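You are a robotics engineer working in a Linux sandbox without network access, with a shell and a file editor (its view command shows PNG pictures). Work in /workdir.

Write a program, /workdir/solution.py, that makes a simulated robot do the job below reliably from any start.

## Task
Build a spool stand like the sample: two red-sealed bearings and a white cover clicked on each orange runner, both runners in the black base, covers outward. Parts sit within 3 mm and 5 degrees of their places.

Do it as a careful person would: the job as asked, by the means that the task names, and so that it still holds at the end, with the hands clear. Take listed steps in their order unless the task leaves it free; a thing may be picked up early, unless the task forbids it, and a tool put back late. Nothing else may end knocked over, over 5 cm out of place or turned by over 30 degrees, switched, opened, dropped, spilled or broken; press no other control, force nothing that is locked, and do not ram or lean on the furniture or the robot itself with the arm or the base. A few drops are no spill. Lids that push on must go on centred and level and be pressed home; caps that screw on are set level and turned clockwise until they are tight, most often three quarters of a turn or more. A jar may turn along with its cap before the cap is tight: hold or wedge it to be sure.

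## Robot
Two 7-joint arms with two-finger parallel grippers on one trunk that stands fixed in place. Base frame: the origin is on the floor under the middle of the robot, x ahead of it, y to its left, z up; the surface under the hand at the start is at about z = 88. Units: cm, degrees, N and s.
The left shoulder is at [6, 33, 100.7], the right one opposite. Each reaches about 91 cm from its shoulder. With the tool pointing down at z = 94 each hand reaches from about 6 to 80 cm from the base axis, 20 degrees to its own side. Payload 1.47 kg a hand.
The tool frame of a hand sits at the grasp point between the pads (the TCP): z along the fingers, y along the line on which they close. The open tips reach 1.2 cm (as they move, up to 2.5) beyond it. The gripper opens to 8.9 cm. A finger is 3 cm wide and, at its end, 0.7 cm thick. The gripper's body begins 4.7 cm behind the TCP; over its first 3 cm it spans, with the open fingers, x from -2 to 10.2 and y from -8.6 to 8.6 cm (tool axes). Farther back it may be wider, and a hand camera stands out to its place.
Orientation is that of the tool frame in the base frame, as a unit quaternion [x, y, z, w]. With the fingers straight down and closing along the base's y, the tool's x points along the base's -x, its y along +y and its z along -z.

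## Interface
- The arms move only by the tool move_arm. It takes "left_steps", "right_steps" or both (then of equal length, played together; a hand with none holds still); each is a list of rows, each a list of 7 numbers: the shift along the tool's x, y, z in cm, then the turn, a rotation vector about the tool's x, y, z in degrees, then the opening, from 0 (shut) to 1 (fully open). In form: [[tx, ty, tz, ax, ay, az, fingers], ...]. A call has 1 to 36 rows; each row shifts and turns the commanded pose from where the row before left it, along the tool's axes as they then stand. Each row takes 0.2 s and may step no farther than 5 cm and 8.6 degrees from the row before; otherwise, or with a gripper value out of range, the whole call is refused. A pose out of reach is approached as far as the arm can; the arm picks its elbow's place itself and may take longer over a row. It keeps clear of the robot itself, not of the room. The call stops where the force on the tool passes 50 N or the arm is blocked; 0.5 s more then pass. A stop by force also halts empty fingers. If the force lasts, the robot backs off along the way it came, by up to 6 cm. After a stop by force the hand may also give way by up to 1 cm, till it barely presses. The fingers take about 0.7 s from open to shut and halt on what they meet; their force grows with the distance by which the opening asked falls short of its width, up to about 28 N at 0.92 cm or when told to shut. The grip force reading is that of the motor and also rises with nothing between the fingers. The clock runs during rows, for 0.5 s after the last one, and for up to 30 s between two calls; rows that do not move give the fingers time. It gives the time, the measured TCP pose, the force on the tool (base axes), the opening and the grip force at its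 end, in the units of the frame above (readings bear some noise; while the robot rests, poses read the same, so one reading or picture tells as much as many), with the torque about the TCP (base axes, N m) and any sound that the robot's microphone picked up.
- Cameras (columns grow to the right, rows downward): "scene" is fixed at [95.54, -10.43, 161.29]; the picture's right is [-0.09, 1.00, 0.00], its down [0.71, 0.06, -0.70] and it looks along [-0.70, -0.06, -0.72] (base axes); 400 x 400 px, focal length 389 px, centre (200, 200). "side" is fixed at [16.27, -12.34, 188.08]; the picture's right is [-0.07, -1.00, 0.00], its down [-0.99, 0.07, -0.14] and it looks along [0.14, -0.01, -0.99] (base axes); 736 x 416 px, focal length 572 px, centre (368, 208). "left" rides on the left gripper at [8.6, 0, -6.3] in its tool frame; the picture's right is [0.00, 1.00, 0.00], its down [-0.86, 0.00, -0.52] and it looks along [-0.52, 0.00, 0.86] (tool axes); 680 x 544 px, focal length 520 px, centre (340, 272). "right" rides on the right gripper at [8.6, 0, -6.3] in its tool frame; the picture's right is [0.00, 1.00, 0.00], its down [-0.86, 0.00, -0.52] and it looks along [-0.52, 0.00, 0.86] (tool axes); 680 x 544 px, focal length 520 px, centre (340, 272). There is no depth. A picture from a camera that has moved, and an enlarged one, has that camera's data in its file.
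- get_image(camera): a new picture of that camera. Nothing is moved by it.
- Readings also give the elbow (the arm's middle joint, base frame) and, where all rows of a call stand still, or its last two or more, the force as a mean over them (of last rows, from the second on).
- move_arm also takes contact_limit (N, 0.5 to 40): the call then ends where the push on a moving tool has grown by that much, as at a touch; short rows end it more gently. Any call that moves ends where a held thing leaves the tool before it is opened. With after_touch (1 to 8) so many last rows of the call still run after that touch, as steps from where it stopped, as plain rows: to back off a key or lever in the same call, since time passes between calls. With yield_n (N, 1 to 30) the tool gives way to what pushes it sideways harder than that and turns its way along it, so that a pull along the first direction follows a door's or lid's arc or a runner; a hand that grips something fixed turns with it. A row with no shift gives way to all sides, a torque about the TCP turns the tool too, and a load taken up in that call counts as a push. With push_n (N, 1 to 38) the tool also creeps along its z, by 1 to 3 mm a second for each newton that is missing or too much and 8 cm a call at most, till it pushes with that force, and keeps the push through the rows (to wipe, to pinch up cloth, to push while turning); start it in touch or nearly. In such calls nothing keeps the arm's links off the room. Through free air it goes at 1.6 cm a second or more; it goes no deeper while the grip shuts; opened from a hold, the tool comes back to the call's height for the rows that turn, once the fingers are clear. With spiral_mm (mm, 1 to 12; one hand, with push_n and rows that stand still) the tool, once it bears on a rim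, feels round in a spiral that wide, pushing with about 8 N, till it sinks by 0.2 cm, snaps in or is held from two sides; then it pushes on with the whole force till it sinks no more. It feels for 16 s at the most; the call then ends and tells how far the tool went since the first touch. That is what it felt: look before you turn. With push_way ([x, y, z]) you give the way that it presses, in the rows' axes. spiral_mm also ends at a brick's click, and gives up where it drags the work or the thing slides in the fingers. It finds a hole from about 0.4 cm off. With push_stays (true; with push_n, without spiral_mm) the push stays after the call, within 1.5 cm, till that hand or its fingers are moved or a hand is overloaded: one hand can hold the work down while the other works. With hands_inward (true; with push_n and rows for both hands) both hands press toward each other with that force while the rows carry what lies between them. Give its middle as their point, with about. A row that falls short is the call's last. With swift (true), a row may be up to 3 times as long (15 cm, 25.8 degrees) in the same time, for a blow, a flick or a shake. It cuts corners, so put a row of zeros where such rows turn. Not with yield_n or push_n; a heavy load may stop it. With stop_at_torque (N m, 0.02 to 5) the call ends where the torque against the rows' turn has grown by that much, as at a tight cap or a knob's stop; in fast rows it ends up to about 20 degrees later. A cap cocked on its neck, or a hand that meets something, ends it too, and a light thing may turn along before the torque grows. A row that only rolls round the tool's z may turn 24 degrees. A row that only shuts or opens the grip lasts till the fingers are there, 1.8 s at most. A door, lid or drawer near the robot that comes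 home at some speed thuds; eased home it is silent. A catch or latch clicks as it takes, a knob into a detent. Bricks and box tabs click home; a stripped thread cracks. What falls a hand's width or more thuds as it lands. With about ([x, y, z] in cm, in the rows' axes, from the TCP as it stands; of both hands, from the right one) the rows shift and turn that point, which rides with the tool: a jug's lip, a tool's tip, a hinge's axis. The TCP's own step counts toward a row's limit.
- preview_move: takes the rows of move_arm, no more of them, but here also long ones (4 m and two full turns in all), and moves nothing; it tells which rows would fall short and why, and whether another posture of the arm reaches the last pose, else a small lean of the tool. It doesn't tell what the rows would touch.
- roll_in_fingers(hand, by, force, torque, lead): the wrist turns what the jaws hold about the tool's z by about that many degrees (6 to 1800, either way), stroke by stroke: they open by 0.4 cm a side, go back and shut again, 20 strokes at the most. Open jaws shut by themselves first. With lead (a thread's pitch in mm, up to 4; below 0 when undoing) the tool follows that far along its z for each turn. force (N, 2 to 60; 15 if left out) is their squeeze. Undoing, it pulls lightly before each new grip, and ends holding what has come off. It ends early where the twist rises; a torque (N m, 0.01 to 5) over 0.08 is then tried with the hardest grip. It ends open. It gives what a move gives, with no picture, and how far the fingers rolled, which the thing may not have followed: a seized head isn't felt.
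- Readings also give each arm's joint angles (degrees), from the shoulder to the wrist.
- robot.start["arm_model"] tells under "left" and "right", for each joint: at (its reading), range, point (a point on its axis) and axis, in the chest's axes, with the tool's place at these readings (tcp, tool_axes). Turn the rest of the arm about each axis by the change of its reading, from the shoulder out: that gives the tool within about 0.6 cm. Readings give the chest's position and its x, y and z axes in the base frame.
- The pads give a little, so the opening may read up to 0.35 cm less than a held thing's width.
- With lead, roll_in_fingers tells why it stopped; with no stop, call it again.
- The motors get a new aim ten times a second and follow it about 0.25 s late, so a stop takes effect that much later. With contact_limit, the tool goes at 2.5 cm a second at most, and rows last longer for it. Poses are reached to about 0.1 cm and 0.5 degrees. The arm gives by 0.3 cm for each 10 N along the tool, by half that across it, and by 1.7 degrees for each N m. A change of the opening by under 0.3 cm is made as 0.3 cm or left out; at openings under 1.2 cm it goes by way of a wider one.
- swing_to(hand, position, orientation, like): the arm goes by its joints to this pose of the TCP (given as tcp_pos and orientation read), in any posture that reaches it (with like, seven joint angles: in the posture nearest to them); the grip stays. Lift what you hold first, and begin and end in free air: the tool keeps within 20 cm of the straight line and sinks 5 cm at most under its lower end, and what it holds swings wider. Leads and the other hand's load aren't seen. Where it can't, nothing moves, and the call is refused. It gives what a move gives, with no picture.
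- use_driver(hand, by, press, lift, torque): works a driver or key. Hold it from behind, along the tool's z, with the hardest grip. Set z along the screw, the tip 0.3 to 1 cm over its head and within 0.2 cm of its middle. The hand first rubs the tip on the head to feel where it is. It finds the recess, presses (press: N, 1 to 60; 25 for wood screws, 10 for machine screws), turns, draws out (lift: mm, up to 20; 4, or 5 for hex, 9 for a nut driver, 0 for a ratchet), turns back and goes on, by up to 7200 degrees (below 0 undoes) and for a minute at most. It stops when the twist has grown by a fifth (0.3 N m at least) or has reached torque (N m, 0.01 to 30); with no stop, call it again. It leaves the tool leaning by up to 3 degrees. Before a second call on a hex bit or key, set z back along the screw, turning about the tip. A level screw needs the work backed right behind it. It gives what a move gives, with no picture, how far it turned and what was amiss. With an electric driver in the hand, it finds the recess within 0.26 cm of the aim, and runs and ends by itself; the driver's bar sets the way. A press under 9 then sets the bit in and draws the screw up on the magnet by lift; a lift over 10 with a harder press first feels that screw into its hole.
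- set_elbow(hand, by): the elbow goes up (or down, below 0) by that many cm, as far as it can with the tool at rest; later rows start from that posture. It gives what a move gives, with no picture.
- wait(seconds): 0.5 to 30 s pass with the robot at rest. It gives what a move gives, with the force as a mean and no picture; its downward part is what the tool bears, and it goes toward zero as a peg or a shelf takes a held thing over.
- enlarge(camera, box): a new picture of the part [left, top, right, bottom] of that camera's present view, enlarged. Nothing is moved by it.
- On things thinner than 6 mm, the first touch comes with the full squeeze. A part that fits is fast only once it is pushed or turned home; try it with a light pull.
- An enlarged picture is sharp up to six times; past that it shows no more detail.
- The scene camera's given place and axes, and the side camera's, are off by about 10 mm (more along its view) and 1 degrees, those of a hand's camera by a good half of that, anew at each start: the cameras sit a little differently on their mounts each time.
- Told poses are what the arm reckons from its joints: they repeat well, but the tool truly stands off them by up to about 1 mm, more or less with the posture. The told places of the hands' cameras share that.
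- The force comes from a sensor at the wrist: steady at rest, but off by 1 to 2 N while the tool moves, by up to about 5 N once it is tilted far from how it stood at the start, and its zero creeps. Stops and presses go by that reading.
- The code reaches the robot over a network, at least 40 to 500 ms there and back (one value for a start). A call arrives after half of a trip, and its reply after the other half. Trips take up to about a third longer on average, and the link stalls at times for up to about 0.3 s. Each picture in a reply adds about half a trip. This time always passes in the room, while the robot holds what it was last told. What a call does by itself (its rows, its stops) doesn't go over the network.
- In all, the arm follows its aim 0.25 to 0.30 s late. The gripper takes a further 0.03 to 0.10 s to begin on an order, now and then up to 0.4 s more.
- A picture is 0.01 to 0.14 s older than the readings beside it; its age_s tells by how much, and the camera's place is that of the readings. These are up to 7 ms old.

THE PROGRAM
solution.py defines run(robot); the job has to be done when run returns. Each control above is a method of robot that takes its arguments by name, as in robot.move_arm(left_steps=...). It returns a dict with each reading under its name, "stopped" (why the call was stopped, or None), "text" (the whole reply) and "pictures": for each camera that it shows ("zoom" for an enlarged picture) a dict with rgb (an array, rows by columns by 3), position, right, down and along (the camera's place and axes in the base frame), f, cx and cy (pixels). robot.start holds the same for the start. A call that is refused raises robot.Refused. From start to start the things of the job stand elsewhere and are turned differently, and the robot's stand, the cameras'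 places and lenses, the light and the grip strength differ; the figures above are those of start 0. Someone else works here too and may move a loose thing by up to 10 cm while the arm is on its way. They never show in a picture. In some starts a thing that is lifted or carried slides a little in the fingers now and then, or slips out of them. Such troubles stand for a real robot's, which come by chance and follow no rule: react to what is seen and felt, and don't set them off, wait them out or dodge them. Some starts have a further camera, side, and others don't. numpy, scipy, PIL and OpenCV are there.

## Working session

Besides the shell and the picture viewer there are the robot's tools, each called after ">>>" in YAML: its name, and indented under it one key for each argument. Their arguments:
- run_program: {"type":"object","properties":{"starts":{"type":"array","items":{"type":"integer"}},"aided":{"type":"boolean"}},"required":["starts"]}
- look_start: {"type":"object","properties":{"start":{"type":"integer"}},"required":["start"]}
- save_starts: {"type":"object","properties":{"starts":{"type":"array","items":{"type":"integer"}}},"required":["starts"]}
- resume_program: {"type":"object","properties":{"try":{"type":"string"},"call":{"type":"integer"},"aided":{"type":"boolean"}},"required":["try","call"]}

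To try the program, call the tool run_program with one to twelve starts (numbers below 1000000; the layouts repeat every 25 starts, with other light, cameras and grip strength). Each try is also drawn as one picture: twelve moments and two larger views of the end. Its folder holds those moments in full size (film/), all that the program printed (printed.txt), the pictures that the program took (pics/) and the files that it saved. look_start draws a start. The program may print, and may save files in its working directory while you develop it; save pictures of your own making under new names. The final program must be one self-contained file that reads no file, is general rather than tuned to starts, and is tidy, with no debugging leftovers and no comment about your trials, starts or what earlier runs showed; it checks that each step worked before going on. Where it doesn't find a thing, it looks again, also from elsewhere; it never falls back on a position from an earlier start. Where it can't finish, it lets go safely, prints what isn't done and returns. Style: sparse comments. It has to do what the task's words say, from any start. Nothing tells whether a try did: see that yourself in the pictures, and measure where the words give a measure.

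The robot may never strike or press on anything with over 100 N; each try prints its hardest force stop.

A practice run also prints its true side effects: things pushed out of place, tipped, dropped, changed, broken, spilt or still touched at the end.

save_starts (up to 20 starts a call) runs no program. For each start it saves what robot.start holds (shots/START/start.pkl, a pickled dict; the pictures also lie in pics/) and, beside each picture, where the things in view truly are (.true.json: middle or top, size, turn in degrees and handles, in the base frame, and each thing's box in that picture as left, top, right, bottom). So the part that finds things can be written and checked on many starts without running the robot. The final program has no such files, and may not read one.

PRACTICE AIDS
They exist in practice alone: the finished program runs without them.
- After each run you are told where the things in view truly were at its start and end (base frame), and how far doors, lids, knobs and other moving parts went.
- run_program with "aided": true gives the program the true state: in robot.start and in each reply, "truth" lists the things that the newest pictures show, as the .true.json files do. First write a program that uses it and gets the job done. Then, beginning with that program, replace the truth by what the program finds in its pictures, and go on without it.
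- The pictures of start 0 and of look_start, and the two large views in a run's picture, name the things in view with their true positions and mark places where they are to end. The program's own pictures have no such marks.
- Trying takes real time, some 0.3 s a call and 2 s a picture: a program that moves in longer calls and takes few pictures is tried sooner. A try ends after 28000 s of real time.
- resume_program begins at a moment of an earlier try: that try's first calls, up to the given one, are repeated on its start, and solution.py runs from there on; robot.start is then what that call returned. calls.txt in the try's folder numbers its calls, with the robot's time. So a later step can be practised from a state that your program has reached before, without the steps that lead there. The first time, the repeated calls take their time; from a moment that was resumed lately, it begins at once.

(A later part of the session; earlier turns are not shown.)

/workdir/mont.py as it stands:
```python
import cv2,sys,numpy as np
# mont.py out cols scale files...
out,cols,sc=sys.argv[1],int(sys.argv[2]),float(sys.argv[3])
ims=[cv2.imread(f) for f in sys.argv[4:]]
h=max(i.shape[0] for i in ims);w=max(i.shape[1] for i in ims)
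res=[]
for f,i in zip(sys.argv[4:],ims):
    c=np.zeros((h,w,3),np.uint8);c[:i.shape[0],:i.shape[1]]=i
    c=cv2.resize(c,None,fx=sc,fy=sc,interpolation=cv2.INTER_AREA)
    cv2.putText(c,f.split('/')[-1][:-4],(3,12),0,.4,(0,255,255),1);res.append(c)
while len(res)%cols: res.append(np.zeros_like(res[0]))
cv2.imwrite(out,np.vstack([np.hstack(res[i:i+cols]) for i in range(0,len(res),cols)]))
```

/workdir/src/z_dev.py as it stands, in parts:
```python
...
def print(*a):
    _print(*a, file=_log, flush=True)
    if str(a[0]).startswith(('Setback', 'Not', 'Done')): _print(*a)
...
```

```bash
cd /workdir && sed -n 120,200p runs/031_start6011/calls.txt | tr '\n' ';'; ls runs/031_start6011/pics | grep png | tr '\n' ' '
```

```text
120 265.4 s move_arm;121 268.3 s move_arm;122 269.4 s move_arm;123 270.7 s move_arm;124 272.0 s move_arm;125 273.3 s move_arm;126 276.0 s move_arm;127 276.2 s get_image;128 279.3 s move_arm;129 282.2 s move_arm;130 282.3 s get_image;131 283.7 s move_arm;132 284.8 s move_arm;133 287.9 s move_arm;134 289.2 s move_arm;135 290.2 s move_arm;136 291.6 s move_arm;137 293.9 s move_arm;138 295.3 s move_arm;139 297.4 s move_arm;140 297.6 s get_image;141 300.2 s move_arm;142 301.5 s swing_to;143 304.4 s move_arm;144 305.4 s move_arm;145 307.9 s move_arm;146 308.0 s get_image;147 309.3 s move_arm;148 310.5 s move_arm;149 313.6 s move_arm;150 314.9 s move_arm;151 316.0 s move_arm;152 317.5 s move_arm;153 321.0 s move_arm;154 322.3 s move_arm;155 325.4 s move_arm;156 325.6 s get_image;157 328.2 s move_arm;158 331.2 s move_arm;159 331.4 s get_image;160 332.7 s move_arm;161 333.9 s move_arm;162 336.8 s move_arm;163 337.9 s move_arm;164 339.0 s move_arm;165 340.3 s move_arm;166 343.0 s move_arm;167 344.3 s move_arm;168 346.6 s move_arm;169 346.8 s get_image;170 349.6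 s move_arm;171 352.4 s move_arm;172 352.5 s get_image;173 353.8 s move_arm;174 355.2 s move_arm;175 358.3 s move_arm;176 359.4 s move_arm;177 360.5 s move_arm;178 361.8 s move_arm;179 364.4 s move_arm;180 366.3 s move_arm;181 368.6 s move_arm;182 368.8 s get_image;183 371.7 s move_arm;184 374.6 s move_arm;185 374.7 s get_image;186 376.1 s move_arm;187 377.2 s move_arm;188 380.3 s move_arm;189 381.4 s move_arm;190 382.4 s move_arm;191 383.7 s move_arm;192 386.3 s move_arm;193 388.1 s move_arm;194 390.6 s move_arm;195 390.7 s get_image;196 393.3 s move_arm;197 395.1 s swing_to;198 398.1 s move_arm;199 400.4 s move_arm;200 400.5 s get_image;000_left.png 000_right.png 000_scene.png 000_side.png 006_right.png 008_right.png 012_left.png 015_left.png 027_left.png 029_left.png 034_left.png 037_left.png 039_left.png 054_right.png 057_right.png 059_right.png 062_right.png 064_right.png 068_right.png 081_left.png 085_left.png 093_left.png 094_zoom.png 096_zoom.png 103_left.png 106_left.png 109_left.png 117_left.png 118_zoom.png 120_zoom.png 127_left.png 131_right.png 141_right.png 145_right.png 154_right.png 158_right.png 169_right.png 175_right.png 186_right.png 190_right.png 200_right.png 204_right.png 215_right.png 218_right.png 229_right.png 234_right.png 245_right.png 248_right.png 259_right.png 262_right.png 273_right.png 276_right.png 287_right.png 290_right.png 300_right.png 304_right.png 
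```

```bash
cd /workdir && sed -n 120,420p src/c_arm.py
```

```text
def straight_way(start, goal, pace, extra_roll=0):
    lean, roll = lean_and_roll(inv(start) @ goal)
    roll, way = roll + extra_roll, goal[:3, 3] - start[:3, 3]
    count = int(max(norm(way) / pace, np.hypot(norm(lean), roll) / 8)) + 1
    return [shift(*(t * way)) @ start @ turn(*(t * lean)) @ turn(z=t * roll) for t in np.linspace(0, 1, count + 1)]


def squared(hold, part, opening):
    """The hold once the pads have turned a tilted part flat, or on edge."""
    on_edge = part.kind != 'bearing' and opening < THICKNESS + 0.4
    axis = hold[:3, 2] if on_edge else max(hold[:3, :2].T, key=lambda axis: abs(axis[1]))
    lean = np.cross(axis * np.sign(axis[1]), (0, 1, 0))
    rotation = cv2.Rodrigues(lean * np.arcsin(norm(lean)) / max(norm(lean), 1e-9))[0]
    centre = apply(hold, part.shape.centre)
    return frame(rotation, centre - rotation @ centre) @ hold


class Link:
    """The robot, and its latest readings."""

    def __init__(self, robot):
        self.robot, self.readings, self.snapped = robot, dict(robot.start), False

    def __call__(self, control, **arguments):
        try:
            reply = getattr(self.robot, control)(**arguments)
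        except self.robot.Refused as refusal:
            raise Trouble(f'{control} was refused: {refusal}') from None
        self.readings.update(reply)
        self.snapped |= 'snap' in str(reply.get('heard'))
        return reply


class Arm:
    def __init__(self, link, side):
        self.link, self.side = link, side
        self.sign = 1 if side == 'left' else -1
        self.chain = Chain(link.readings, side)
        self.aim, self.asked_opening = self.pose, FULL_OPENING
        self.correction, self.wood, self.table = np.eye(4), None, TABLE
        self.load = self.hold = None
        self.lens = link.readings['pictures'][side]
        self.mount = inv(self.pose) @ told_pose(self.lens)
        self.mishaps = []

    def read(self, name):
        return np.array(self.link.readings[f'{self.side}_{name}'], float)

    @property
    def pose(self):
        return frame(Rotation.from_quat(self.read('orientation')).as_matrix(), self.read('tcp_pos'))

    @property
    def opening(self):
        return float(self.read('grip_width'))

    @property
    def grips(self):
        return self.opening > self.asked_opening + 0.45

    @property
    def joints(self):
        return self.read('joint angles')

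    @property
    def fingers(self):
        return finger_shape(self.opening).at(self.pose)

    def reaches(self, pose, spare=1.0):
        across = -self.sign * apply(pose, hand_points(4.0)[0])[:, 1]
        return self.chain.slack(pose) > spare and across.max() < CROSSING

    def fail(self, pose, reason):
        self.mishaps.append(pose)
        raise Hindered(f'the {self.side} hand {reason}')

    def wariness(self, pose):
        """A cost on poses like those at which something went wrong before, even with the fingers swapped."""
        turns = [inv(pose) @ mishap for mishap in self.mishaps if norm((pose - mishap)[:2, 3]) < 2]
        return sum(1.0 * (norm(rotvec(step)) < 20) + 2.5 * (abs(step[1, 1]) > 0.94) for step in turns)

    def play(self, steps, **options):
        rows = [[*map(float, step), self.asked_opening / FULL_OPENING] for step in steps]
        for first in range(0, len(rows), 36):
            reply = self.link('move_arm', **{f'{self.side}_steps': rows[first:first + 36]}, **options)
            if reply['stopped']:
                break
        return reply

    def way_to(self, goal, pace=3.5, start=None):
        """Poses on a straight line, rolling the way that the last joint allows."""
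        start = self.aim if start is None else start
        roll, joints = lean_and_roll(inv(start) @ goal)[1], self.chain.solve(goal)
        extra = 0
        if joints is not None and abs(roll) > 15:
            needed = self.chain.roll_sense * (joints[6] - self.joints[6])
            extra = 360 * round((needed - roll) / 360)
        return straight_way(start, goal, pace, extra)

    def keeps_in(self, goal):
        limit = max(MOST_OVERHANG, self.chain.overhang(self.joints) + 0.3)
        return all(self.chain.overhang(joints) < limit for joints in self.chain.follow(self.joints, self.way_to(goal)))

    def move(self, goal, pace=3.5, settle=0, touch=None):
        """Goes to the goal; with touch, only until the push has grown by that many newtons."""
        if not self.keeps_in(goal):
            if self.sign * self.chain.lean(self.joints) > 0:
                self.link('set_elbow', hand=self.side, by=20)
            if not self.keeps_in(goal):
                self.fail(goal, 'has no room for its arm')
        way = self.way_to(goal, pace)
        steps = [np.r_[step[:3, 3], rotvec(step)] for step in (inv(a) @ b for a, b in zip(way, way[1:]))]
        reply = self.play(steps + [np.zeros(6)] * settle, **({'contact_limit': touch} if touch else {}))
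        miss = inv(goal) @ self.pose
        if not reply['stopped'] and norm(self.read('wrist_force')) > 4:
            self.aim = goal
        elif reply['stopped'] or norm(miss[:3, 3]) > 0.25 or norm(rotvec(miss)) > 1.5:
            self.aim = self.pose
        else:
            self.aim = goal @ twist(0.6 * np.r_[miss[:3, 3], rotvec(miss)])
        self.check_load()
        if not touch and (reply['stopped'] or norm(miss[:3, 3]) > 2.5):
            self.fail(goal, 'fell short')
        return reply

    def prepare_for(self, way):
        """Changes to a posture from which the way is easier to follow, if there is one."""
        now, _ = self.chain.prospect(self.joints, way)
        postures = [self.chain.solve(way[0], lean) for lean in (6, 0, 11, 16, -6)] if now else []
        costed = [(self.chain.prospect(joints, way)[0], joints) for joints in postures
                  if joints is not None and abs(joints[6] - self.joints[6]) < 150
                  and self.chain.overhang(joints) < MOST_OVERHANG]
        cost, joints = min(costed, key=lambda option: option[0], default=(np.inf, None))
        if cost < now - 0.25:
            self.swing(way[0], joints)

    def swing(self, pose, joints):
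        try:
            reply = self.link('swing_to', hand=self.side, position=pose[:3, 3].tolist(), like=joints.tolist(),
                              orientation=Rotation.from_matrix(pose[:3, :3]).as_quat().tolist())
        except Trouble:
            return
        self.aim = self.pose
        self.check_load()
        if reply['stopped']:
            self.fail(pose, 'was stopped')

    def approach(self, goal, pace=0.5, settle=0):
        """Goes to a goal near other things, slowly enough to stop at a touch."""
        stopped = self.move(goal, pace, settle, touch=7)['stopped']
        if norm((self.pose - goal)[:3, 3]) > (0.3 if stopped else 0.6):
            self.fail(goal, 'met something on its way' if stopped else 'fell short')

    def move_exactly(self, goal):
        for _ in range(3):
            self.move(goal, pace=1.5, settle=2)
            miss = inv(goal) @ self.pose
            if norm(miss[:2, 3]) < 0.06 and abs(miss[2, 3]) < 0.12 and norm(rotvec(miss)) < 0.5:
                return

    def press(self, pace):
        """Pushes along the fingers, harder and harder, until something snaps."""
        start = self.aim
        for force in (18, 28, 40):
            self.move(start @ shift(z=3.0), pace, touch=force)
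            if self.link.snapped:
                return

    def back_off(self, distance):
        self.move(self.aim @ shift(z=-distance), pace=1.5)

    def set_opening(self, opening):
        opening = float(np.clip(opening, 0, FULL_OPENING))
        if abs(opening - self.asked_opening) > 0.05:
            self.asked_opening = opening
            self.play([np.zeros(6)])

    def take(self, part, hold, width):
        if part.askew:
            self.asked_opening = 0.0
            self.play([np.zeros(6)] * 8, yield_n=6)
            self.aim, hold = self.pose, inv(self.pose) @ part.pose
        else:
            self.set_opening(width - 1.2)
        if not self.grips or self.opening > width + 0.35:
            self.set_opening(width + 1.0)
            self.fail(self.aim, f'missed a {part.kind}')
        self.load, self.hold = part, squared(hold, part, self.opening) if part.fallen else hold

    def check_load(self):
        part = self.load
        if part is None:
            return
        part.pose = self.pose @ self.hold
        if not self.grips:
            self.load = None
            part.fall()
            raise Trouble(f'a {part.kind} slipped out of the {self.side} hand')

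    def release(self, gap=1.0):
        self.load = None
        self.set_opening(self.opening + gap)
```

```bash
cd /workdir && grep -n "def " src/e_job.py src/f_build.py && sed -n '/def pick/,/^    def put_down/p' src/e_job.py src/f_build.py
```

```text
src/e_job.py:16:    def __init__(self, robot):
src/e_job.py:22:    def other(self, arm):
src/e_job.py:25:    def nearest_arm(self, part):
src/e_job.py:28:    def all(self, kind):
src/e_job.py:31:    def relief(self, *without, extra=()):
src/e_job.py:36:    def parking(self, arm):
src/e_job.py:39:    def parked(self, arm):
src/e_job.py:42:    def park(self, arm):
src/e_job.py:46:    def travel(self, arm, goal, alone=True, settle=0):
src/e_job.py:64:    def cross_in_stages(self, arm, last, goal):
src/e_job.py:75:    def route(self, arm, goal, heights):
src/e_job.py:87:    def legs(self, arm, first, last, goal):
src/e_job.py:92:    def lifted(self, arm, pose, height):
src/e_job.py:100:    def effort(self, arm, tool, opening, relief, approach=4.0):
src/e_job.py:110:    def view(self, arm, box=None, of_load=False):
src/e_job.py:122:    def box_around(self, arm, point):
src/e_job.py:127:    def overhead(self, x, y, lean=0):
src/e_job.py:131:    def survey(self, arm, places):
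src/e_job.py:136:    def take_stock(self, calibrated=False):
src/e_job.py:154:    def resting(self, pose):
src/e_job.py:157:    def explore(self):
src/e_job.py:174:    def feel_table(self, arm, near):
src/e_job.py:188:    def calibrate(self, arm):
src/e_job.py:204:    def solve_camera(self, arm, views):
src/e_job.py:218:    def neighbours(self, part, load):
src/e_job.py:222:    def risk_of_drop(self, arm, tool, relief):
src/e_job.py:229:    def look_pose(self, arm, tool, part):
src/e_job.py:243:        def rest(pose):
src/e_job.py:254:    def sight(self, arm, view, part):
src/e_job.py:273:    def refit(self, view, part, freedom, table):
src/e_job.py:275:        def fitted(guesses, limits):
src/e_job.py:286:    def may_be(self, part, pose, others):
src/e_job.py:293:    def inspect(self, arm, tool, part):
src/e_job.py:313:    def views_around(self, arm, part):
src/e_job.py:320:    def slanting_views(self, arm, part):
src/e_job.py:330:    def search(self, arm, part):
src/e_job.py:342:    def measure_hold(self, arm):
src/e_job.py:363:    def pick(self, arm, part, grip):
src/e_job.py:379:    def put_down(self, arm, pose, measured=True):
src/e_job.py:390:    def put_aside(self, arm):
src/e_job.py:397:        def effort(pose):
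src/e_job.py:409:    def retreat(self, far):
src/e_job.py:419:    def let_go(self, arm):
src/e_job.py:432:    def takes(self, arm, part, leans=(0,)):
src/e_job.py:434:        def cost(grip):
src/e_job.py:443:    def any_takes(self, part):
src/e_job.py:457:    def leaning_takes(self, part):
src/e_job.py:468:    def best_move(self, part, takes, near, suits, enough=np.inf):
src/e_job.py:473:        def estimate(pose):
src/e_job.py:480:        def carry(pose):
src/e_job.py:484:        def rest(pose):
src/e_job.py:493:    def relocate(self, part, near, suits, enough=np.inf):
src/e_job.py:501:    def topple(self, part):
src/e_job.py:519:    def drag(self, arm, part, way):
src/e_job.py:527:        def effort(tool):
src/e_job.py:546:    def slide_free(self, part):
src/e_job.py:555:        def cost(way):
src/f_build.py:9:def seat_tools(seat):
src/f_build.py:18:def empty_seats(holder):
src/f_build.py:23:def joints_made(part):
src/f_build.py:31:    def base(self):
src/f_build.py:35:    def taker(self):
src/f_build.py:41:    def seat_effort(self, arm, pose, seat, relief):
src/f_build.py:45:    def cover_effort(self, arm, runner, grip):
src/f_build.py:48:    def place_runner(self, runner):
src/f_build.py:58:        def suits(pose, relief):
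src/f_build.py:72:    def base_effort(self, pose, relief):
src/f_build.py:77:    def base_lanes(self):
src/f_build.py:88:    def place_base(self):
src/f_build.py:98:    def bring_near(self, arm, items, runner):
src/f_build.py:100:        def suits(pose, relief):
src/f_build.py:113:    def attach(self, holder, seat, item):
src/f_build.py:117:    def detach(self, holder, seat):
src/f_build.py:123:    def sits(self, view, holder, seat, item):
src/f_build.py:135:    def confirm(self, arm, holder, seat):
src/f_build.py:144:    def aim_at(self, arm, holder, tool):
src/f_build.py:156:    def check_bearings(self, view, holder):
src/f_build.py:162:    def mount(self, arm, holder, seat, spin=0):
src/f_build.py:167:        def tool(above, nudge=(0, 0)):
src/f_build.py:170:        def feel_in(nudges):
src/f_build.py:206:    def fit_out(self, runner, seat):
src/f_build.py:231:    def click_cover(self, runner):
src/f_build.py:255:    def best_meeting(self, part, arm, grip, edge):
src/f_build.py:265:        def rest(pose):
src/f_build.py:277:    def hand_over(self, giver, taker, meeting, grip, width):
src/f_build.py:300:    def free_ends(self, part, arm):
src/f_build.py:304:        def suits(pose, relief):
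src/f_build.py:311:    def stand_up(self, runner):
src/f_build.py:332:    def turn_over(self, part):
src/f_build.py:350:    def found_seated(self, arm, tool, part):
src/f_build.py:371:    def find(self, part):
src/f_build.py:394:    def straighten(self, part):
src/f_build.py:414:    def next_step(self):
src/f_build.py:437:    def build(self):
src/f_build.py:454:    def left_undone(self):
src/f_build.py:462:def run(robot):
    def pick(self, arm, part, grip):
        arm.set_opening(max(grip.opening, 0 if part.kind == 'bearing' else 6))
        if not self.inspect(arm, part.pose @ grip.tool, part):
            raise Trouble(f'a {part.kind} has moved')
        arm.set_opening(grip.opening)
        tool = part.pose @ grip.tool
        try:
            arm.move(tool @ shift(z=-5))
            arm.approach(tool, settle=1)
            arm.take(part, inv(grip.tool), grip.width)
        except Hindered:
            part.lost = True
            raise
        part.dragged = False
        arm.move(self.lifted(arm, arm.aim, arm.aim[2, 3] + 2.5), pace=1.2)

    def put_down(self, arm, pose, measured=True):
```

>>> run_program:
  starts: [6011]
  aided: true

```text
start 6011: the program ran to its end; ended at 700 s after 325 calls; force stops 0; side effects: none; picture: runs/032_start6011/film.png
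truly, at the start (base frame, cm): stand base middle [65.3, -12.3, 88.7], turned -87.0 degrees; runner middle [49.3, 12.4, 89.1], turned 23.0 degrees; red-sealed bearing middle [60.3, 8.0, 88.3], turned -135.0 degrees; red-sealed bearing middle [65.5, 4.6, 88.3], turned -111.0 degrees; runner middle [50.6, -1.0, 89.1], turned -102.0 degrees; red-sealed bearing middle [52.3, -15.0, 88.3], turned 30.0 degrees; red-sealed bearing middle [74.2, -11.6, 88.3], turned -60.0 degrees; runner cover middle [50.5, -30.1, 88.5], turned 53.0 degrees; runner cover middle [66.8, -27.5, 88.5], turned 175.0 degrees
truly, at the end (base frame, cm): stand base middle [65.5, -12.2, 88.7], turned -87.0 degrees; runner middle [63.4, -12.3, 90.8], turned -87.0 degrees; red-sealed bearing middle [63.1, -8.1, 92.4], turned 93.0 degrees; red-sealed bearing middle [67.9, -16.2, 92.4], turned -87.0 degrees; runner middle [67.6, -12.0, 90.8], turned 93.0 degrees; red-sealed bearing middle [63.6, -16.5, 92.4], turned 93.0 degrees; red-sealed bearing middle [67.4, -7.8, 92.4], turned -87.0 degrees; runner cover middle [62.4, -12.4, 91.3], turned -87.0 degrees; runner cover middle [68.6, -12.0, 91.3], turned 93.0 degrees; blue plug middle [49.7, 44.9, 88.5], turned -90.0 degrees; sample stand middle [58.9, -46.8, 90.8], turned -116.0 degrees
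truly, parts that move: printer door turns from 0 (shut) to 100 (open) degrees: 57.1 at the start, 57.1 to 57.1 on the way, 57.1 at the end; spares case latch slides from 0 (shut) to 26 (open) mm: 0 at the start, 0 to 0 on the way, 0 at the end; spares case lid turns from 0 (shut) to 96 (open) degrees: -0 at the start, -0 to -0 on the way, -0 at the end; black screwdriver trigger slides from 0 (shut) to 5 (open) mm: -0 at the start, -0 to -0 on the way, -0 at the end; lamp key slides from 0 (shut) to 2 (open) mm: -0 at the start, -0 to -0 on the way, -0 at the end
Setback: a bearing slipped out of the left hand.
JUDGE [[0.06, 0.11], [0.06, 0.06], [0.06, 0.11, 0.06, 0.1]]
calls 324 cpu 148 overhang -0.4
```

```bash
cd /workdir && sed -n 105,135p src/e_job.py && sed -n 157,342p src/e_job.py
```

```text
        crowding = max(relief.crowding(tool, opening), relief.crowding(above, opening))
        return crowding + arm.chain.strain(tool) + arm.wariness(tool)

    # -- looking

    def view(self, arm, box=None, of_load=False):
        if box is None:
            picture = self.link('get_image', camera=arm.side)['pictures'][arm.side]
        else:
            picture = self.link('enlarge', camera=arm.side, box=box)['pictures']['zoom']
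        blockers = arm.fingers + self.other(arm).fingers
        if arm.load and not of_load:
            blockers += arm.load.shape.at(arm.pose @ arm.hold).plain()
        view = View(picture, arm.correction, blockers, arm.wood)
        arm.wood[2] = view.wood[2]
        return view

    def box_around(self, arm, point):
        camera, half = Camera(arm.lens, arm.pose @ arm.mount @ arm.correction, arm.fingers), np.array([125, 100])
        middle = np.clip(camera.project(point), half, camera.size - half)
        return [int(side) for side in (*(middle - half), *(middle + half))]

    def overhead(self, x, y, lean=0):
        """The hand's pose that has its camera high over this place, looking down."""
        return shift(x, y, TABLE + 42) @ turn(y=-lean - CAMERA_LEAN) @ turn(z=180) @ DOWN @ shift(*-CAMERA)

    def survey(self, arm, places):
        for x, y, lean in places:
            self.travel(arm, self.lifted(arm, self.overhead(x, y, lean), 0), settle=2)
            self.surveys.append((arm, self.view(arm).picture, arm.fingers))

    def explore(self):
        self.take_stock()
        edge, self.floor.edge = self.floor.edge or 35.0, None
        self.park(self.arms[0])
        for arm, y in zip(self.arms[::-1], (-25, 10)):
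            self.survey(arm, [(max(edge + 11, 36), y, 0), (min(edge + 26, 70), y, 0)])
        self.take_stock()
        for arm in self.arms:
            self.calibrate(arm)
        for ahead, lean in ((8, 0), (22, 15), (15, -10)):
            if self.take_stock(calibrated=True):
                return
            for arm, ys in zip(self.arms, ((24, 0), (-12, -34))):
                self.survey(arm, [(max(self.floor.edge + ahead, 36), y, lean) for y in ys])
        if not self.take_stock(calibrated=True):
            raise Trouble('not all parts were found')

    def feel_table(self, arm, near):
        relief = self.relief()
        spots = [near[:2] + step for step in itertools.product(range(-15, 16, 3), repeat=2)]
        tools = [(0.1 * norm(spot - near[:2]) + max(5 - relief.room(spot), 0),
                  shift(*spot, TABLE + tip_reach(1.5)) @ turn(z=heading(spot - arm.chain.shoulder[:2]) + 180) @ DOWN)
                 for spot in spots]
        tool, _ = cheapest((cost, lambda tool=tool: self.effort(arm, tool, 1.5, relief), tool) for cost, tool in tools)
        arm.set_opening(1.5)
        self.travel(arm, raised(tool, 1.2))
        if arm.move(raised(tool, -1.2), pace=0.1, touch=3)['stopped']:
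            arm.table = arm.pose[2, 3] - tip_reach(arm.opening) + 0.03 * arm.read('wrist_force')[2]
        arm.back_off(4)
        arm.set_opening(FULL_OPENING)

    def calibrate(self, arm):
        """Works out how the hand's camera sits on its mount, by circling a part."""
        middle = np.array([self.floor.edge + 12, 12 * arm.sign - 4])
        targets = sorted(self.all('runner') + self.all('cover'), key=lambda part: norm(part.centre[:2] - middle))
        self.feel_table(arm, middle)
        for target in targets[:3]:
            outward, views = heading(target.centre - arm.chain.shoulder), []
            for yaw, height, offset in ((-125, 13, (2, 2)), (-60, 16, (1, -3)), (0, 11.5, (2, 0)),
                                        (60, 13, (4, 2)), (125, 16, (3, -2))):
                tool = shift(*target.centre[:2], TABLE + height) @ turn(z=outward + 180 + yaw) @ DOWN
                self.travel(arm, self.lifted(arm, tool @ shift(*-np.array(offset)), 0), settle=3)
                views.append(self.view(arm))
            if self.solve_camera(arm, views):
                return
        raise Trouble(f'the {arm.side} camera could not be calibrated')

    def solve_camera(self, arm, views):
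        correction = np.eye(4)
        for freedom, scatter, unused in ((UNCALIBRATED, 4.0, 'bearing'), ((1, 1, 0.2, 0.2, 0.2, 10), 1.5, None)):
            fits = []
            for view in views:
                view.pose = view.told @ correction
                fits += [fit for kind, fit in detect_loose(view, arm.table, freedom) if kind != unused]
            groups = [group for group in grouped(fits, scatter) if len(group) > 1]
            if max(map(len, groups), default=0) < 3:
                return False
            correction, miss = camera_correction(groups, arm.table)
        arm.correction = correction
        return miss < 1.8 and max(map(len, groups)) >= 4

    def neighbours(self, part, load):
        return [other for other in self.parts
                if other not in (part, load) and not other.lost and norm(other.centre - part.centre) < 45]

    def risk_of_drop(self, arm, tool, relief):
        """A cost on holding the load near the table's edge or over other things."""
        if not arm.load:
            return 0
        centre = apply(tool @ arm.hold, arm.load.shape.centre)
        return np.clip(self.floor.edge + 6 - centre[0], 0, 4.5) ** 2 / 3 + max(4 - relief.room(centre), 0) / 4

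    def look_pose(self, arm, tool, part):
        """A pose, turned like `tool`, from which the part is seen past the fingers and what they hold."""
        relief, shape = self.relief(arm.load), part.shape
        hand = finger_shape(arm.opening)
        if arm.load:
            hand += arm.load.shape.at(arm.hold)
        near = [other.shape.at(other.pose) for other in self.neighbours(part, arm.load)
                if norm(other.centre - part.centre) < 10]
        wide = arm.load is not None and arm.load.kind != 'bearing'
        aside = (8.5 if part.kind == 'base' else 7.0) if wide else 0
        depth = 13.0 if part.kind == 'base' else 7.5 if part.kind == 'bearing' and not arm.load else 11.0
        ahead = -1.5 if wide else 1.2
        centred = frame(tool[:3, :3], part.centre)

        def rest(pose):
            hidden = 1 - Camera(arm.lens, pose @ arm.mount, sum(near, hand.at(pose))).share_seen(shape, part.pose)
            return (self.effort(arm, pose, arm.opening, relief, 0) + self.risk_of_drop(arm, pose, relief)
                    + 10 * hidden + 8 * ramp(hidden, 0.3, 0.5))

        sideways = (-aside, aside, 2 - aside, aside - 2) if wide else (0, -3, 3)
        options = [(abs(x) / 2 + (z - depth) / 3 + abs(abs(y) - aside) / 2, centred @ shift(-ahead - x, -y, -z))
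                   for x in (0, -2, 2, 4) for y in sideways for z in (depth, depth + 3)]
        pose, _ = cheapest((first, functools.partial(rest, pose), pose) for first, pose in options)
        return self.lifted(arm, options[0][1], 0) if pose is None else pose

    def sight(self, arm, view, part):
        """Updates the part's pose from the picture; False if it is not in it."""
        freedom, others = ANYHOW if part.fallen else ON_TABLE, self.neighbours(part, arm.load)
        fits = []
        if not part.lost:
            near = [other.shape.at(other.pose).plain() for other in others if norm(other.centre - part.centre) < 10]
            fits = [self.refit(view.behind(near), part, freedom, arm.table)]
        if not (fits and fits[0].convincing(0.5) and shows_right_face(view, part, fits[0].pose)):
            known = [piece.shape.at(pose) for other in others for piece, pose in other.pieces
                     if set(piece.colours) & set(part.colours)]
            fits = [fit for rest in part.rests for fit in detect(view, part, arm.table, freedom, rest, known)
                    if self.may_be(part, fit.pose, others) and shows_right_face(view, part, fit.pose)]
        if fits:
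            best = max(fits, key=lambda fit: fit.score - abs(part.shape.lowest(fit.pose) - arm.table) / 30)
            x, part.pose, part.lost = part.pose[:3, 0], best.pose, False
            part.sightline = view.pose[:3, 3] - part.centre
            part.align(x)
        return bool(fits)

    def refit(self, view, part, freedom, table):
        """In doubt the part is taken to lie flat on the table, unless another pose fits clearly better."""
        def fitted(guesses, limits):
            first = best_fit(view, part.shape, guesses, limits, search=part.search)
            return restarted(first, part.search / 2, limits, np.eye(3), part.search / 5)

        fit = fitted(part.guesses, part.limited(freedom))
        if fit.pose[2, 2] < 0.9 or (fit.score > 0.8 and not part.fallen):
            return fit
        flat = fitted([part.shape.laid(fit.pose, table)], part.limited(FLUSH))
        as_good = flat.merit() > (0.95 if part.fallen else 1) * fit.merit() and flat.count > 0.8 * fit.count
        return flat if as_good else fit

    def may_be(self, part, pose, others):
        """Rules out the sample, and other parts of the same kind."""
        centre = apply(pose, SHAPES[part.kind].centre)
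        twins = [apply(place, SHAPES[part.kind].centre)
                 for other in others for piece, place in other.pieces if piece.kind == part.kind]
        return self.floor.height(centre) < 3 and all(norm(centre - twin) > 1.5 for twin in twins)

    def inspect(self, arm, tool, part):
        """Measures the part from close by; returns the picture, or None if the part had moved."""
        before = part.pose
        self.travel(arm, self.look_pose(arm, tool, part), settle=2)
        view = self.view(arm)
        if not self.sight(arm, view, part):
            part.fallen |= part.elusive
            part.lost = part.elusive = True
            self.search(arm, part)
            return None
        part.elusive = False
        if part.fallen and part.kind == 'cover':
            part.pose = with_true_face(view, part.pose)
        if part.fallen and not part.askew:
            part.settle(arm.table)
            if not part.fallen:
                self.sight(arm, view, part)
        moved = inv(before) @ part.pose
        return view if norm(moved[:3, 3]) < 1.5 and (part.kind == 'bearing' or norm(rotvec(moved)) < 10) else None

    def views_around(self, arm, part):
        x, y = part.centre[:2]
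        for dx, dy, lean in ((0, 0, 0), (-6, 10, 0), (6, -10, 0), (-8, 0, 20), (8, 14, 0), (-10, -14, 0)):
            place = np.clip(x + dx, 34, self.floor.edge + 32), np.clip(y + dy, -34, 34)
            self.travel(arm, self.lifted(arm, raised(self.overhead(*place, lean), -6), 0), settle=2)
            yield self.view(arm)

    def slanting_views(self, arm, part):
        """Views in which a bearing on its rim would show its seal; each search takes them somewhere else."""
        relief, outward = self.relief(), heading(part.centre - arm.chain.shoulder)
        place = part.centre + apply(turn(z=100 * part.searches), (12 * (part.searches % 3 > 0), 0, 0))
        for yaw in np.array([-130, -70, -10, 50, 110]) + part.searches * 23 % 60:
            tool = shift(*place[:2], TABLE + CRUISE) @ turn(z=outward + 180 + yaw) @ DOWN @ shift(x=11)
            if self.effort(arm, tool, arm.opening, relief, 0) < BLOCKED:
                self.travel(arm, tool, settle=2)
                yield self.view(arm)

    def search(self, arm, part):
        slanting = self.slanting_views(arm, part) if part.kind == 'bearing' and part.fallen else ()
        for view in itertools.chain(self.views_around(arm, part), slanting):
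            if self.sight(arm, view, part):
                part.searches = 0
                for other in self.parts:
                    if other.lost and not other.fallen:
                        self.sight(arm, view, other)
                return
        part.fallen, part.searches = True, part.searches + 1
        raise Trouble(f'a {part.kind} cannot be found')

    def measure_hold(self, arm):
```

```bash
cd /workdir && sed -n 1,135p runs/031_start6011/calls.txt | tr '\n' ';' | sed 's/move_arm/m/g; s/get_image/IMG/g'; echo; cd runs/031_start6011/pics; python3 /workdir/mont.py /workdir/v/m.png 3 0.6 054_right.png 057_right.png 059_right.png 062_right.png 064_right.png 068_right.png 131_right.png 141_right.png 145_right.png; cat 145_right.json
```

```text
1 7.8 s m;2 10.4 s swing_to;3 16.1 s m;4 16.3 s IMG;5 18.5 s m;6 18.6 s IMG;7 21.5 s m;8 24.4 s m;9 24.6 s IMG;10 26.8 s m;11 26.9 s IMG;12 39.1 s m;13 42.5 s m;14 44.4 s m;15 48.1 s m;16 50.2 s m;17 51.7 s m;18 56.0 s m;19 56.2 s IMG;20 59.5 s m;21 59.6 s IMG;22 64.3 s swing_to;23 66.7 s m;24 68.8 s m;25 69.1 s IMG;26 72.2 s m;27 72.3 s IMG;28 75.6 s m;29 75.7 s IMG;30 88.5 s m;31 90.8 s swing_to;32 94.2 s m;33 95.8 s swing_to;34 98.9 s m;35 103.5 s m;36 105.8 s m;37 107.9 s m;38 109.4 s m;39 114.5 s m;40 114.6 s IMG;41 117.8 s m;42 118.0 s IMG;43 121.0 s m;44 121.2 s IMG;45 124.2 s m;46 124.4 s IMG;47 127.7 s m;48 127.9 s IMG;49 147.6 s m;50 151.2 s m;51 151.3 s IMG;52 152.7 s m;53 155.6 s m;54 156.9 s m;55 158.0 s m;56 159.3 s m;57 160.7 s m;58 163.6 s m;59 165.2 s swing_to;60 167.5 s m;61 170.9 s m;62 171.1 s IMG;63 173.4 s m;64 176.0 s m;65 176.1 s IMG;66 177.2 s m;67 180.4 s m;68 181.4 s m;69 182.8 s m;70 183.8 s m;71 186.1 s m;72 186.2 s IMG;73 186.7 s enlarge;74 188.6 s m;75 188.8 s enlarge;76 190.2 s m;77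 194.0 s m;78 195.1 s m;79 196.2 s m;80 197.8 s m;81 197.9 s IMG;82 200.3 s m;83 203.2 s m;84 203.3 s IMG;85 208.1 s m;86 208.2 s IMG;87 209.3 s m;88 212.2 s m;89 213.5 s m;90 214.8 s m;91 215.9 s m;92 222.5 s m;93 222.6 s IMG;94 223.2 s enlarge;95 225.2 s m;96 225.3 s enlarge;97 226.8 s m;98 230.5 s m;99 231.6 s m;100 232.7 s m;101 234.5 s m;102 234.6 s IMG;103 237.3 s m;104 240.1 s m;105 242.9 s m;106 243.0 s IMG;107 244.3 s m;108 245.5 s m;109 248.6 s m;110 249.9 s m;111 251.6 s m;112 252.9 s m;113 254.2 s m;114 257.0 s m;115 257.1 s IMG;116 260.0 s m;117 262.8 s m;118 263.0 s IMG;119 264.3 s m;120 265.4 s m;121 268.3 s m;122 269.4 s m;123 270.7 s m;124 272.0 s m;125 273.3 s m;126 276.0 s m;127 276.2 s IMG;128 279.3 s m;129 282.2 s m;130 282.3 s IMG;131 283.7 s m;132 284.8 s m;133 287.9 s m;134 289.2 s m;135 290.2 s m;
{"position": [52.26, -22.11, 106.55], "right": [0.7956, -0.6058, 0.0028], "down": [-0.521, -0.6818, 0.5135], "along": [-0.3091, -0.41, -0.858], "f": 520.1, "cx": 340.0, "cy": 272.0, "age_s": 0.044}
```

```bash
cd /workdir && cat > solution.py <<'E'
def run(robot):
    for k, v in robot.start.items():
        if k.startswith('right') or k in ('stopped', 'time', 'text'):
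            print(k, str(v)[:300])
E
grep -n "#3[0-9] " runs/032_start6011/log.txt | cut -c1-170; grep -n "cam \[" runs/032_start6011/log.txt
```

```text
28:      #30 90.3 move_ r (29.99,-35.02,114.03 y0.3 t179.9) F[0.3, -0.1, 0.0] w1.45 j7=-31 e-17,123   
29:      #31 92.6 swing l (51.24,9.86,103.99 y99.4 t179.8) F[-0.1, 0.0, -0.3] w8.88 j7=126 e29,129   
30:      #32 95.9 move_ l (30.02,35.07,113.93 y-0.1 t179.6) F[0.1, -0.3, -0.5] w8.88 j7=16 e44,124   
31:      #33 97.6 swing r (29.94,-35.01,114.04 y0.3 t179.6) F[0.2, -0.2, 0.1] w1.45 j7=-13 e-27,125   
32:      #34 100.7 move_ r (47.99,-19.11,100.98 y18.1 t179.6) F[0.1, 0.0, -0.1] w1.45 j7=-4 e-31,130   
33:      #35 105.4 move_ r (48.00,-19.08,91.69 y18.6 t179.8) F[0.5, 0.1, -0.2] w1.45 j7=-1 e-31,130 7  
34:      #36 108.9 move_ r (48.00,-19.08,90.52 y18.6 t179.8) F[0.2, 0.0, 0.1] w1.45 j7=-0 e-31,130 3 TOUCH 
35:      #37 111.0 move_ r (48.00,-19.04,94.46 y18.6 t179.8) F[0.3, 0.3, -0.1] w1.45 j7=-2 e-31,130   
36:      #38 112.5 move_ r (47.99,-19.04,94.45 y18.3 t179.7) F[0.3, 0.1, -0.3] w8.88 j7=-2 e-31,130   
37:      #39 117.5 move_ r (53.97,-29.03,100.91 y-121.1 t179.7) F[0.2, 0.0, -0.1] w8.88 j7=126 e-33,130   
26:  cam [-0.1 -0.4 -1.4] [-0.05  0.04 -0.08] table 88.04
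42:  cam [ 0.08 -0.06  0.36] [-1.19  0.06 -0.08] table 88.026
```

>>> resume_program:
  try: "031_start6011"
  call: 36

```text
start 6011: the program ran to its end; ended at 106 s after 0 calls; force stops 0; side effects: none; picture: runs/033_start6011/film.png
truly, at the start (base frame, cm): stand base middle [65.3, -12.3, 88.7], turned -87.0 degrees; runner middle [49.3, 12.4, 89.1], turned 23.0 degrees; red-sealed bearing middle [60.3, 8.0, 88.3], turned -135.0 degrees; red-sealed bearing middle [65.5, 4.6, 88.3], turned -111.0 degrees; runner middle [50.6, -1.0, 89.1], turned -102.0 degrees; red-sealed bearing middle [52.3, -15.0, 88.3], turned 30.0 degrees; red-sealed bearing middle [74.2, -11.6, 88.3], turned -60.0 degrees; runner cover middle [50.5, -30.1, 88.5], turned 53.0 degrees; runner cover middle [66.8, -27.5, 88.5], turned 175.0 degrees
truly, at the end (base frame, cm): stand base middle [65.3, -12.3, 88.7], turned -87.0 degrees; runner middle [49.3, 12.4, 89.1], turned 23.0 degrees; red-sealed bearing middle [60.3, 8.0, 88.3], turned -135.0 degrees; red-sealed bearing middle [65.5, 4.6, 88.3], turned -111.0 degrees; runner middle [50.6, -1.0, 89.1], turned -102.0 degrees; red-sealed bearing middle [49.4, -20.4, 88.3], turned 23.0 degrees; red-sealed bearing middle [74.2, -11.6, 88.3], turned -60.0 degrees; runner cover middle [50.5, -30.1, 88.5], turned 53.0 degrees; runner cover middle [66.8, -27.5, 88.5], turned 175.0 degrees; sample stand middle [58.9, -46.8, 90.8], turned -116.0 degrees; blue plug middle [49.7, 44.9, 88.5], turned -90.0 degrees; printed pulley middle [84.5, -31.2, 88.5], turned -90.0 degrees; printed pulley middle [86.0, -27.0, 88.5], turned -90.0 degrees; ball bearing middle [87.8, -36.2, 88.3], turned -90.0 degrees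; ball bearing middle [86.3, -40.4, 88.3], turned -90.0 degrees; black fan duct middle [91.6, -9.7, 90.2], turned -99.0 degrees
truly, parts that move: printer door turns from 0 (shut) to 100 (open) degrees: 57.1 at the start, 57.1 to 57.1 on the way, 57.1 at the end; spares case latch slides from 0 (shut) to 26 (open) mm: 0 at the start, 0 to 0 on the way, 0 at the end; spares case lid turns from 0 (shut) to 96 (open) degrees: -0 at the start, -0 to -0 on the way, -0 at the end
stopped stopped in row 8 (right hand): the force on the tool changed by as much as was asked; the commanded pose now lies on the row's line, as far along as the tool got
text time: 105.8
left_tcp_pos: [30.08, 35.11, 113.89]
left_orientation: [1.0, 0.001, 0.0, 0.004]
left_wrist_force: [-0.5, -0.2, -0.3]
left_wrist_torque: [0.04, -0.07, 0.0]
left_grip_width: 8.88
left_gripper_force: 0.1
left_joint angles: [31.4, -47.3, -19.0, 123.6, -13.7, 101.6, 15.4]
left_elbow: [-8.58, 
time 105.8
right_tcp_pos [48.09, -19.02, 91.21]
right_orientation [0.987, 0.162, 0.0, 0.001]
right_wrist_force [0.4, 0.2, 0.1]
right_wrist_torque [-0.03, 0.05, 0.01]
right_grip_width 1.45
right_gripper_force 0.2
right_joint angles [-12.0, -1.4, 30.2, 127.8, 0.8, 53.4, -0.9]
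right_elbow [10.28, -31.21, 130.09]
right joints allow a turn about the tool's z of [170.0, -170.0]
```

```bash
cd /workdir && cat runs/0{24,25,26,27,28,29,30}_*/log.txt 2>/dev/null | grep "cam \[" | awk '{print $NF}' | sort -n | awk '{a[NR]=$1} END{print NR, a[1],a[2],a[3],a[int(NR*.1)],a[int(NR/2)],a[int(NR*.9)],a[NR-2],a[NR-1],a[NR]}'; grep -n "^PLATE\|^TABLE\|^THICKNESS\|BEARING_HEIGHT.*=\|^BLOCKED\|^CRUISE\|PLATE,.*=\|TABLE,.*=" src/*.py | head; sed -n 1,104p src/e_job.py; sed -n 136,156p src/e_job.py
```

```text
160 87.967 87.974 87.974 87.995 88.047 88.092 88.12 88.145 88.724
src/a_geom.py:77:TABLE = 88.0
src/a_geom.py:83:PLATE, WIDTH, TONGUE, PEG_TOP, COVER_SEAT, RIB = 0.8, 3.68, 1.15, 2.2, 1.6, 0.3
src/a_geom.py:85:BEARING_RADIUS, SEAL_RADIUS, BEARING_HEIGHT, BEARING_SEAT = 1.1, 0.915, 0.7, 0.85
src/a_geom.py:87:THICKNESS = COVER_SEAT + PLATE + RIB
src/a_geom.py:243:            upright = self.pose if self.pose[2, 2] > 0 else self.pose @ shift(z=BEARING_HEIGHT) @ turn(x=180)
src/b_vision.py:219:    def __init__(self, view, shape, guess, freedom=ON_TABLE, axes=np.eye(3), search=1.0):
src/b_vision.py:278:def best_fit(view, shape, guesses, freedom=ON_TABLE, axes=np.eye(3), search=1.0):
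src/b_vision.py:315:def detect(view, part, table, freedom=ON_TABLE, rest=np.eye(4), known=()):
src/e_job.py:6:CRUISE = 16.0
src/e_job.py:10:BLOCKED = 10.0
# ---------------------------------------------------------------- the job

NEEDED = {'runner': 2, 'cover': 2, 'bearing': 4, 'base': 1}
CAMERA = np.array([8.6, 0.0, -6.3])
CAMERA_LEAN = 31.0
CRUISE = 16.0
IN_HAND = (0.5, 0.1, 0.3, 1, 6, 1)
LOOSELY_IN_HAND = (0.5, 0.2, 0.4, 6, 8, 3)
UNCALIBRATED = (3, 3, 1, 1, 1, 30)
BLOCKED = 10.0


class Workshop:
    """Looking, travelling, picking up and putting down."""

    def __init__(self, robot):
        self.link = Link(robot)
        self.arms = [Arm(self.link, side) for side in ('left', 'right')]
        self.parts, self.floor, self.reserved = [], Floorplan(), []
        self.surveys = [(arm, robot.start['pictures'][arm.side], arm.fingers) for arm in self.arms]

    def other(self, arm):
        return self.arms[arm is self.arms[0]]

    def nearest_arm(self, part):
        return min(self.arms, key=lambda arm: norm(part.centre - arm.chain.shoulder))

    def all(self, kind):
        return [part for part in self.parts if part.kind == kind]

    def relief(self, *without, extra=()):
        return Relief(self.floor, [p.shape.at(p.pose) for p in self.parts if p not in without] + list(extra))

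    # -- travelling

    def parking(self, arm):
        return shift(30, arm.chain.shoulder[1] + 2 * arm.sign, TABLE + 26) @ turn(z=180) @ DOWN

    def parked(self, arm):
        return norm((self.parking(arm) - arm.aim)[:3, 3]) < 2

    def park(self, arm):
        if not self.parked(arm):
            self.travel(arm, self.parking(arm), alone=False)

    def travel(self, arm, goal, alone=True, settle=0):
        """Up, across and down to the goal, no higher than what stands in the way demands."""
        if alone:
            self.park(self.other(arm))
        first, last = self.route(arm, goal, (6, 8, 10, 13, CRUISE))
        near = norm((goal - arm.aim)[:3, 3]) < 4 and norm(rotvec(inv(arm.aim) @ goal)) < 15
        awkward = not near and arm.chain.prospect(arm.joints, self.legs(arm, first, last, goal))[0] > 0
        if awkward:
            first, last = self.route(arm, goal, (13, CRUISE))
        if norm(first - arm.aim) > 0.2:
            arm.move(first)
        if awkward:
            self.cross_in_stages(arm, last, goal)
        if norm(last - goal) < 0.7:
            return arm.move(goal, settle=settle)
        arm.move(last)
        arm.approach(goal, settle=settle)

    def cross_in_stages(self, arm, last, goal):
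        """Changes the arm's posture as often on the way as it takes to keep the elbow in."""
        for _ in range(8):
            way, crossing = self.legs(arm, arm.aim, last, goal), arm.way_to(last, 4)
            arm.prepare_for(way)
            cost, easy = arm.chain.prospect(arm.joints, way)
            if not cost or len(crossing) <= 2:
                return
            stage = crossing[np.clip(easy - 2, 2, len(crossing) - 1)]
            arm.move(stage if arm.keeps_in(stage) else last @ turn(z=-lean_and_roll(inv(arm.aim) @ last)[1]))

    def route(self, arm, goal, heights):
        """The two ends of the lowest free crossing."""
        if self.floor.edge is None:
            return arm.aim, goal
        relief = self.relief(arm.load)
        carried = apply(arm.hold, arm.load.shape.points) if arm.load else np.zeros((0, 3))
        for height in heights:
            first, last = (self.lifted(arm, pose, TABLE + height) for pose in (arm.aim, goal))
            if relief.passable(arm.way_to(last, 2, first), arm.opening, carried):
                break
        return first, last

    def legs(self, arm, first, last, goal):
        """The way to the goal, and on down to the work that usually follows."""
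        work = raised(goal, -min(goal[2, 3] - TABLE - 3, 9) * (goal[2, 3] < TABLE + CRUISE))
        return arm.way_to(last, 4, first) + straight_way(last, work, 4)[1:]

    def lifted(self, arm, pose, height):
        """The pose at no less than this height, drawn in where the arm would not reach it."""
        pose = raised(pose, max(height - pose[2, 3], 0))
        inward = (arm.chain.shoulder - pose[:3, 3])[:2]
        while not arm.reaches(pose, 0.8) and norm((arm.chain.shoulder - pose[:3, 3])[:2]) > 20:
            pose = shift(*(0.5 * inward / norm(inward))) @ pose
        return pose

    def effort(self, arm, tool, opening, relief, approach=4.0):
        """The cost of working at this pose: strain of the arm and nearness to other things."""
        above = tool @ shift(z=-approach)
        if not (arm.reaches(tool) and arm.reaches(above)):
            return np.inf
    def take_stock(self, calibrated=False):
        """Finds the parts, and the room between them, in the survey pictures."""
        self.floor, sightings = Floorplan(), []
        for arm in self.arms:
            arm.wood = wood_tone(picture for owner, picture, _ in self.surveys if owner is arm)
        for arm, picture, fingers in self.surveys:
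            view = View(picture, arm.correction, fingers, arm.wood)
            fits = detect_loose(view, arm.table, ON_TABLE if calibrated else UNCALIBRATED)
            self.floor.carve(view, [fit.shape.at(fit.pose) for _, fit in fits], arm.table)
            sightings += [(fit.score * np.sqrt(fit.count), Part(kind, self.resting(fit.pose))) for kind, fit in fits]
        self.parts = []
        for _, part in sorted(sightings, key=lambda sighting: -sighting[0]):
            fresh = all(norm(part.centre - known.centre) > (2.1 if 'bearing' in (part.kind, known.kind) else 3.5)
                        for known in self.parts)
            if fresh and (not calibrated or len(self.all(part.kind)) < NEEDED[part.kind]):
                self.parts.append(part)
        return len(self.parts) == sum(NEEDED.values())

    def resting(self, pose):
        return shift(*pose[:2, 3], TABLE) @ turn(z=heading(pose[:3, 0]))
```

```bash
cd /workdir && sed -n 345,490p src/f_build.py
```

```text
        self.hand_over(arm, self.other(arm), meeting, edge, PLATE)
        self.put_aside(self.other(arm))

    # -- setbacks

    def found_seated(self, arm, tool, part):
        """Looks whether a dropped part has fallen onto a seat beneath it."""
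        for holder in self.all('base' if part.kind == 'runner' else 'runner'):
            seats = [seat for seat in SEATS_FOR[part.kind] if seat in empty_seats(holder)
                     and norm((apply(holder.pose @ SEATS[seat], SHAPES[part.kind].centre) - part.centre)[:2]) < 3]
            if holder.lost or not seats:
                continue
            self.travel(arm, self.look_pose(arm, tool, holder), settle=2)
            view = self.view(arm)
            for seat in seats:
                loaded = copy.copy(holder)
                loaded.mounted = {**holder.mounted, seat: part}
                fit = best_fit(view, loaded.shape, [holder.pose], FLUSH, search=0.5)
                loaded.pose = fit.pose if fit.score > 0.6 else holder.pose
                if self.sits(view, loaded, seat, part):
                    holder.pose = loaded.pose
                    self.attach(holder, seat, part)
                    return True
            self.sight(arm, view, part)
        return False

    def find(self, part):
        """Looks for a part that is not where it was: on the seats near by, then on the table."""
        arm = self.nearest_arm(part)
        arm.set_opening(FULL_OPENING)
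        tool = turn(z=heading(part.centre - arm.chain.shoulder) + 180) @ DOWN
        if part.fallen and self.found_seated(arm, tool, part):
            return
        try:
            if part.lost:
                self.search(arm, part)
        except Trouble:
            if part.mounted and not part.fastened:
                self.detach(part, list(part.mounted)[-1])
            raise
        facing = heading(part.pose[:3, 2]) - heading(tool[:3, 0])
        yaws = [facing, facing + 180] if part.kind == 'bearing' and part.pose[2, 2] < 0.7 else [0, 60, -60]
        for yaw in yaws if part.fallen else ():
            view = self.inspect(arm, turn(z=yaw) @ tool, part)
            if view:
                if part.pose[2, 2] > 0 and not part.fastened:
                    self.check_bearings(view, part)
                return

    def straighten(self, part):
        """Gets a part that has come down askew to lie flat; what it touches may shift in doing so."""
        touched = [other for other in self.neighbours(part, None) if cdist(part.outline, other.outline).min() < 1]
        part.align(np.cross(UP, part.pose[:3, 2]))
        takes = [] if part.on_rim else self.any_takes(part)
        cost, arm, grip = min(takes, key=lambda take: take[0], default=(np.inf, None, None))
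        try:
            if part.on_rim:
                self.topple(part)
            elif cost > (4 if part.kind == 'bearing' and not part.dragged else BLOCKED):
                self.slide_free(part)
            else:
                self.pick(arm, part, grip)
                self.put_aside(arm)
        finally:
            for other in touched:
                other.lost = True

    # -- the whole

    def next_step(self):
        for arm in self.arms:
            if arm.load:
                return self.put_aside(arm)
        for part in reversed(self.parts):
            if part.askew and not part.lost:
                return self.straighten(part)
        for part in sorted(reversed(self.parts), key=lambda part: (part.kind == 'bearing', not part.fallen)):
            if part.lost:
                return self.find(part)
        for part in self.parts:
            if part.pose[2, 2] < 0 and not part.fastened:
                return self.turn_over(part)
        runners = sorted(self.all('runner'), key=lambda runner: (-len(runner.mounted), runner.centre[0]))
        for runner in runners:
            if not runner.fastened:
                if not self.place_runner(runner):
                    seats = empty_seats(runner)
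                    self.fit_out(runner, seats[0]) if seats else self.click_cover(runner)
                return
        self.reserved = []
        self.stand_up(runners[0])

    def build(self):
        self.explore()
        if self.base_effort(self.base.pose, self.relief(self.base)) == np.inf:
            self.reserved = [swept for _, swept in self.base_lanes()][:1]
        most = idle = 0
        while self.all('runner'):
            try:
                self.next_step()
            except Trouble as trouble:
                print(f'Setback: {trouble}.')
                idle += 2
                self.retreat(far=idle > 8)
            made = sum(map(joints_made, self.parts))
            most, idle = max(most, made), 0 if made > most else idle + 1
            if idle > PATIENCE:
                raise Trouble('the work no longer gets on')

    def left_undone(self):
        if len(self.parts) + sum(map(joints_made, self.parts)) < sum(NEEDED.values()):
            return 'nothing has been assembled'
        loose = [f'{len(self.all(kind))} {kind}(s) not mounted' for kind in ENGAGEMENT if self.all(kind)]
        return ', '.join(loose + ['a cover not clicked on' for runner in self.all('runner')
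                                  if 'cover' in runner.mounted and not runner.fastened])


def run(robot):
    builder = Builder(robot)
    try:
        builder.build()
    except Trouble as trouble:
        print(f'Not finished, as {trouble}: {builder.left_undone()}.')
    finally:
        for arm in sorted(builder.arms, key=lambda arm: arm.load is not None):
            builder.let_go(arm)
```

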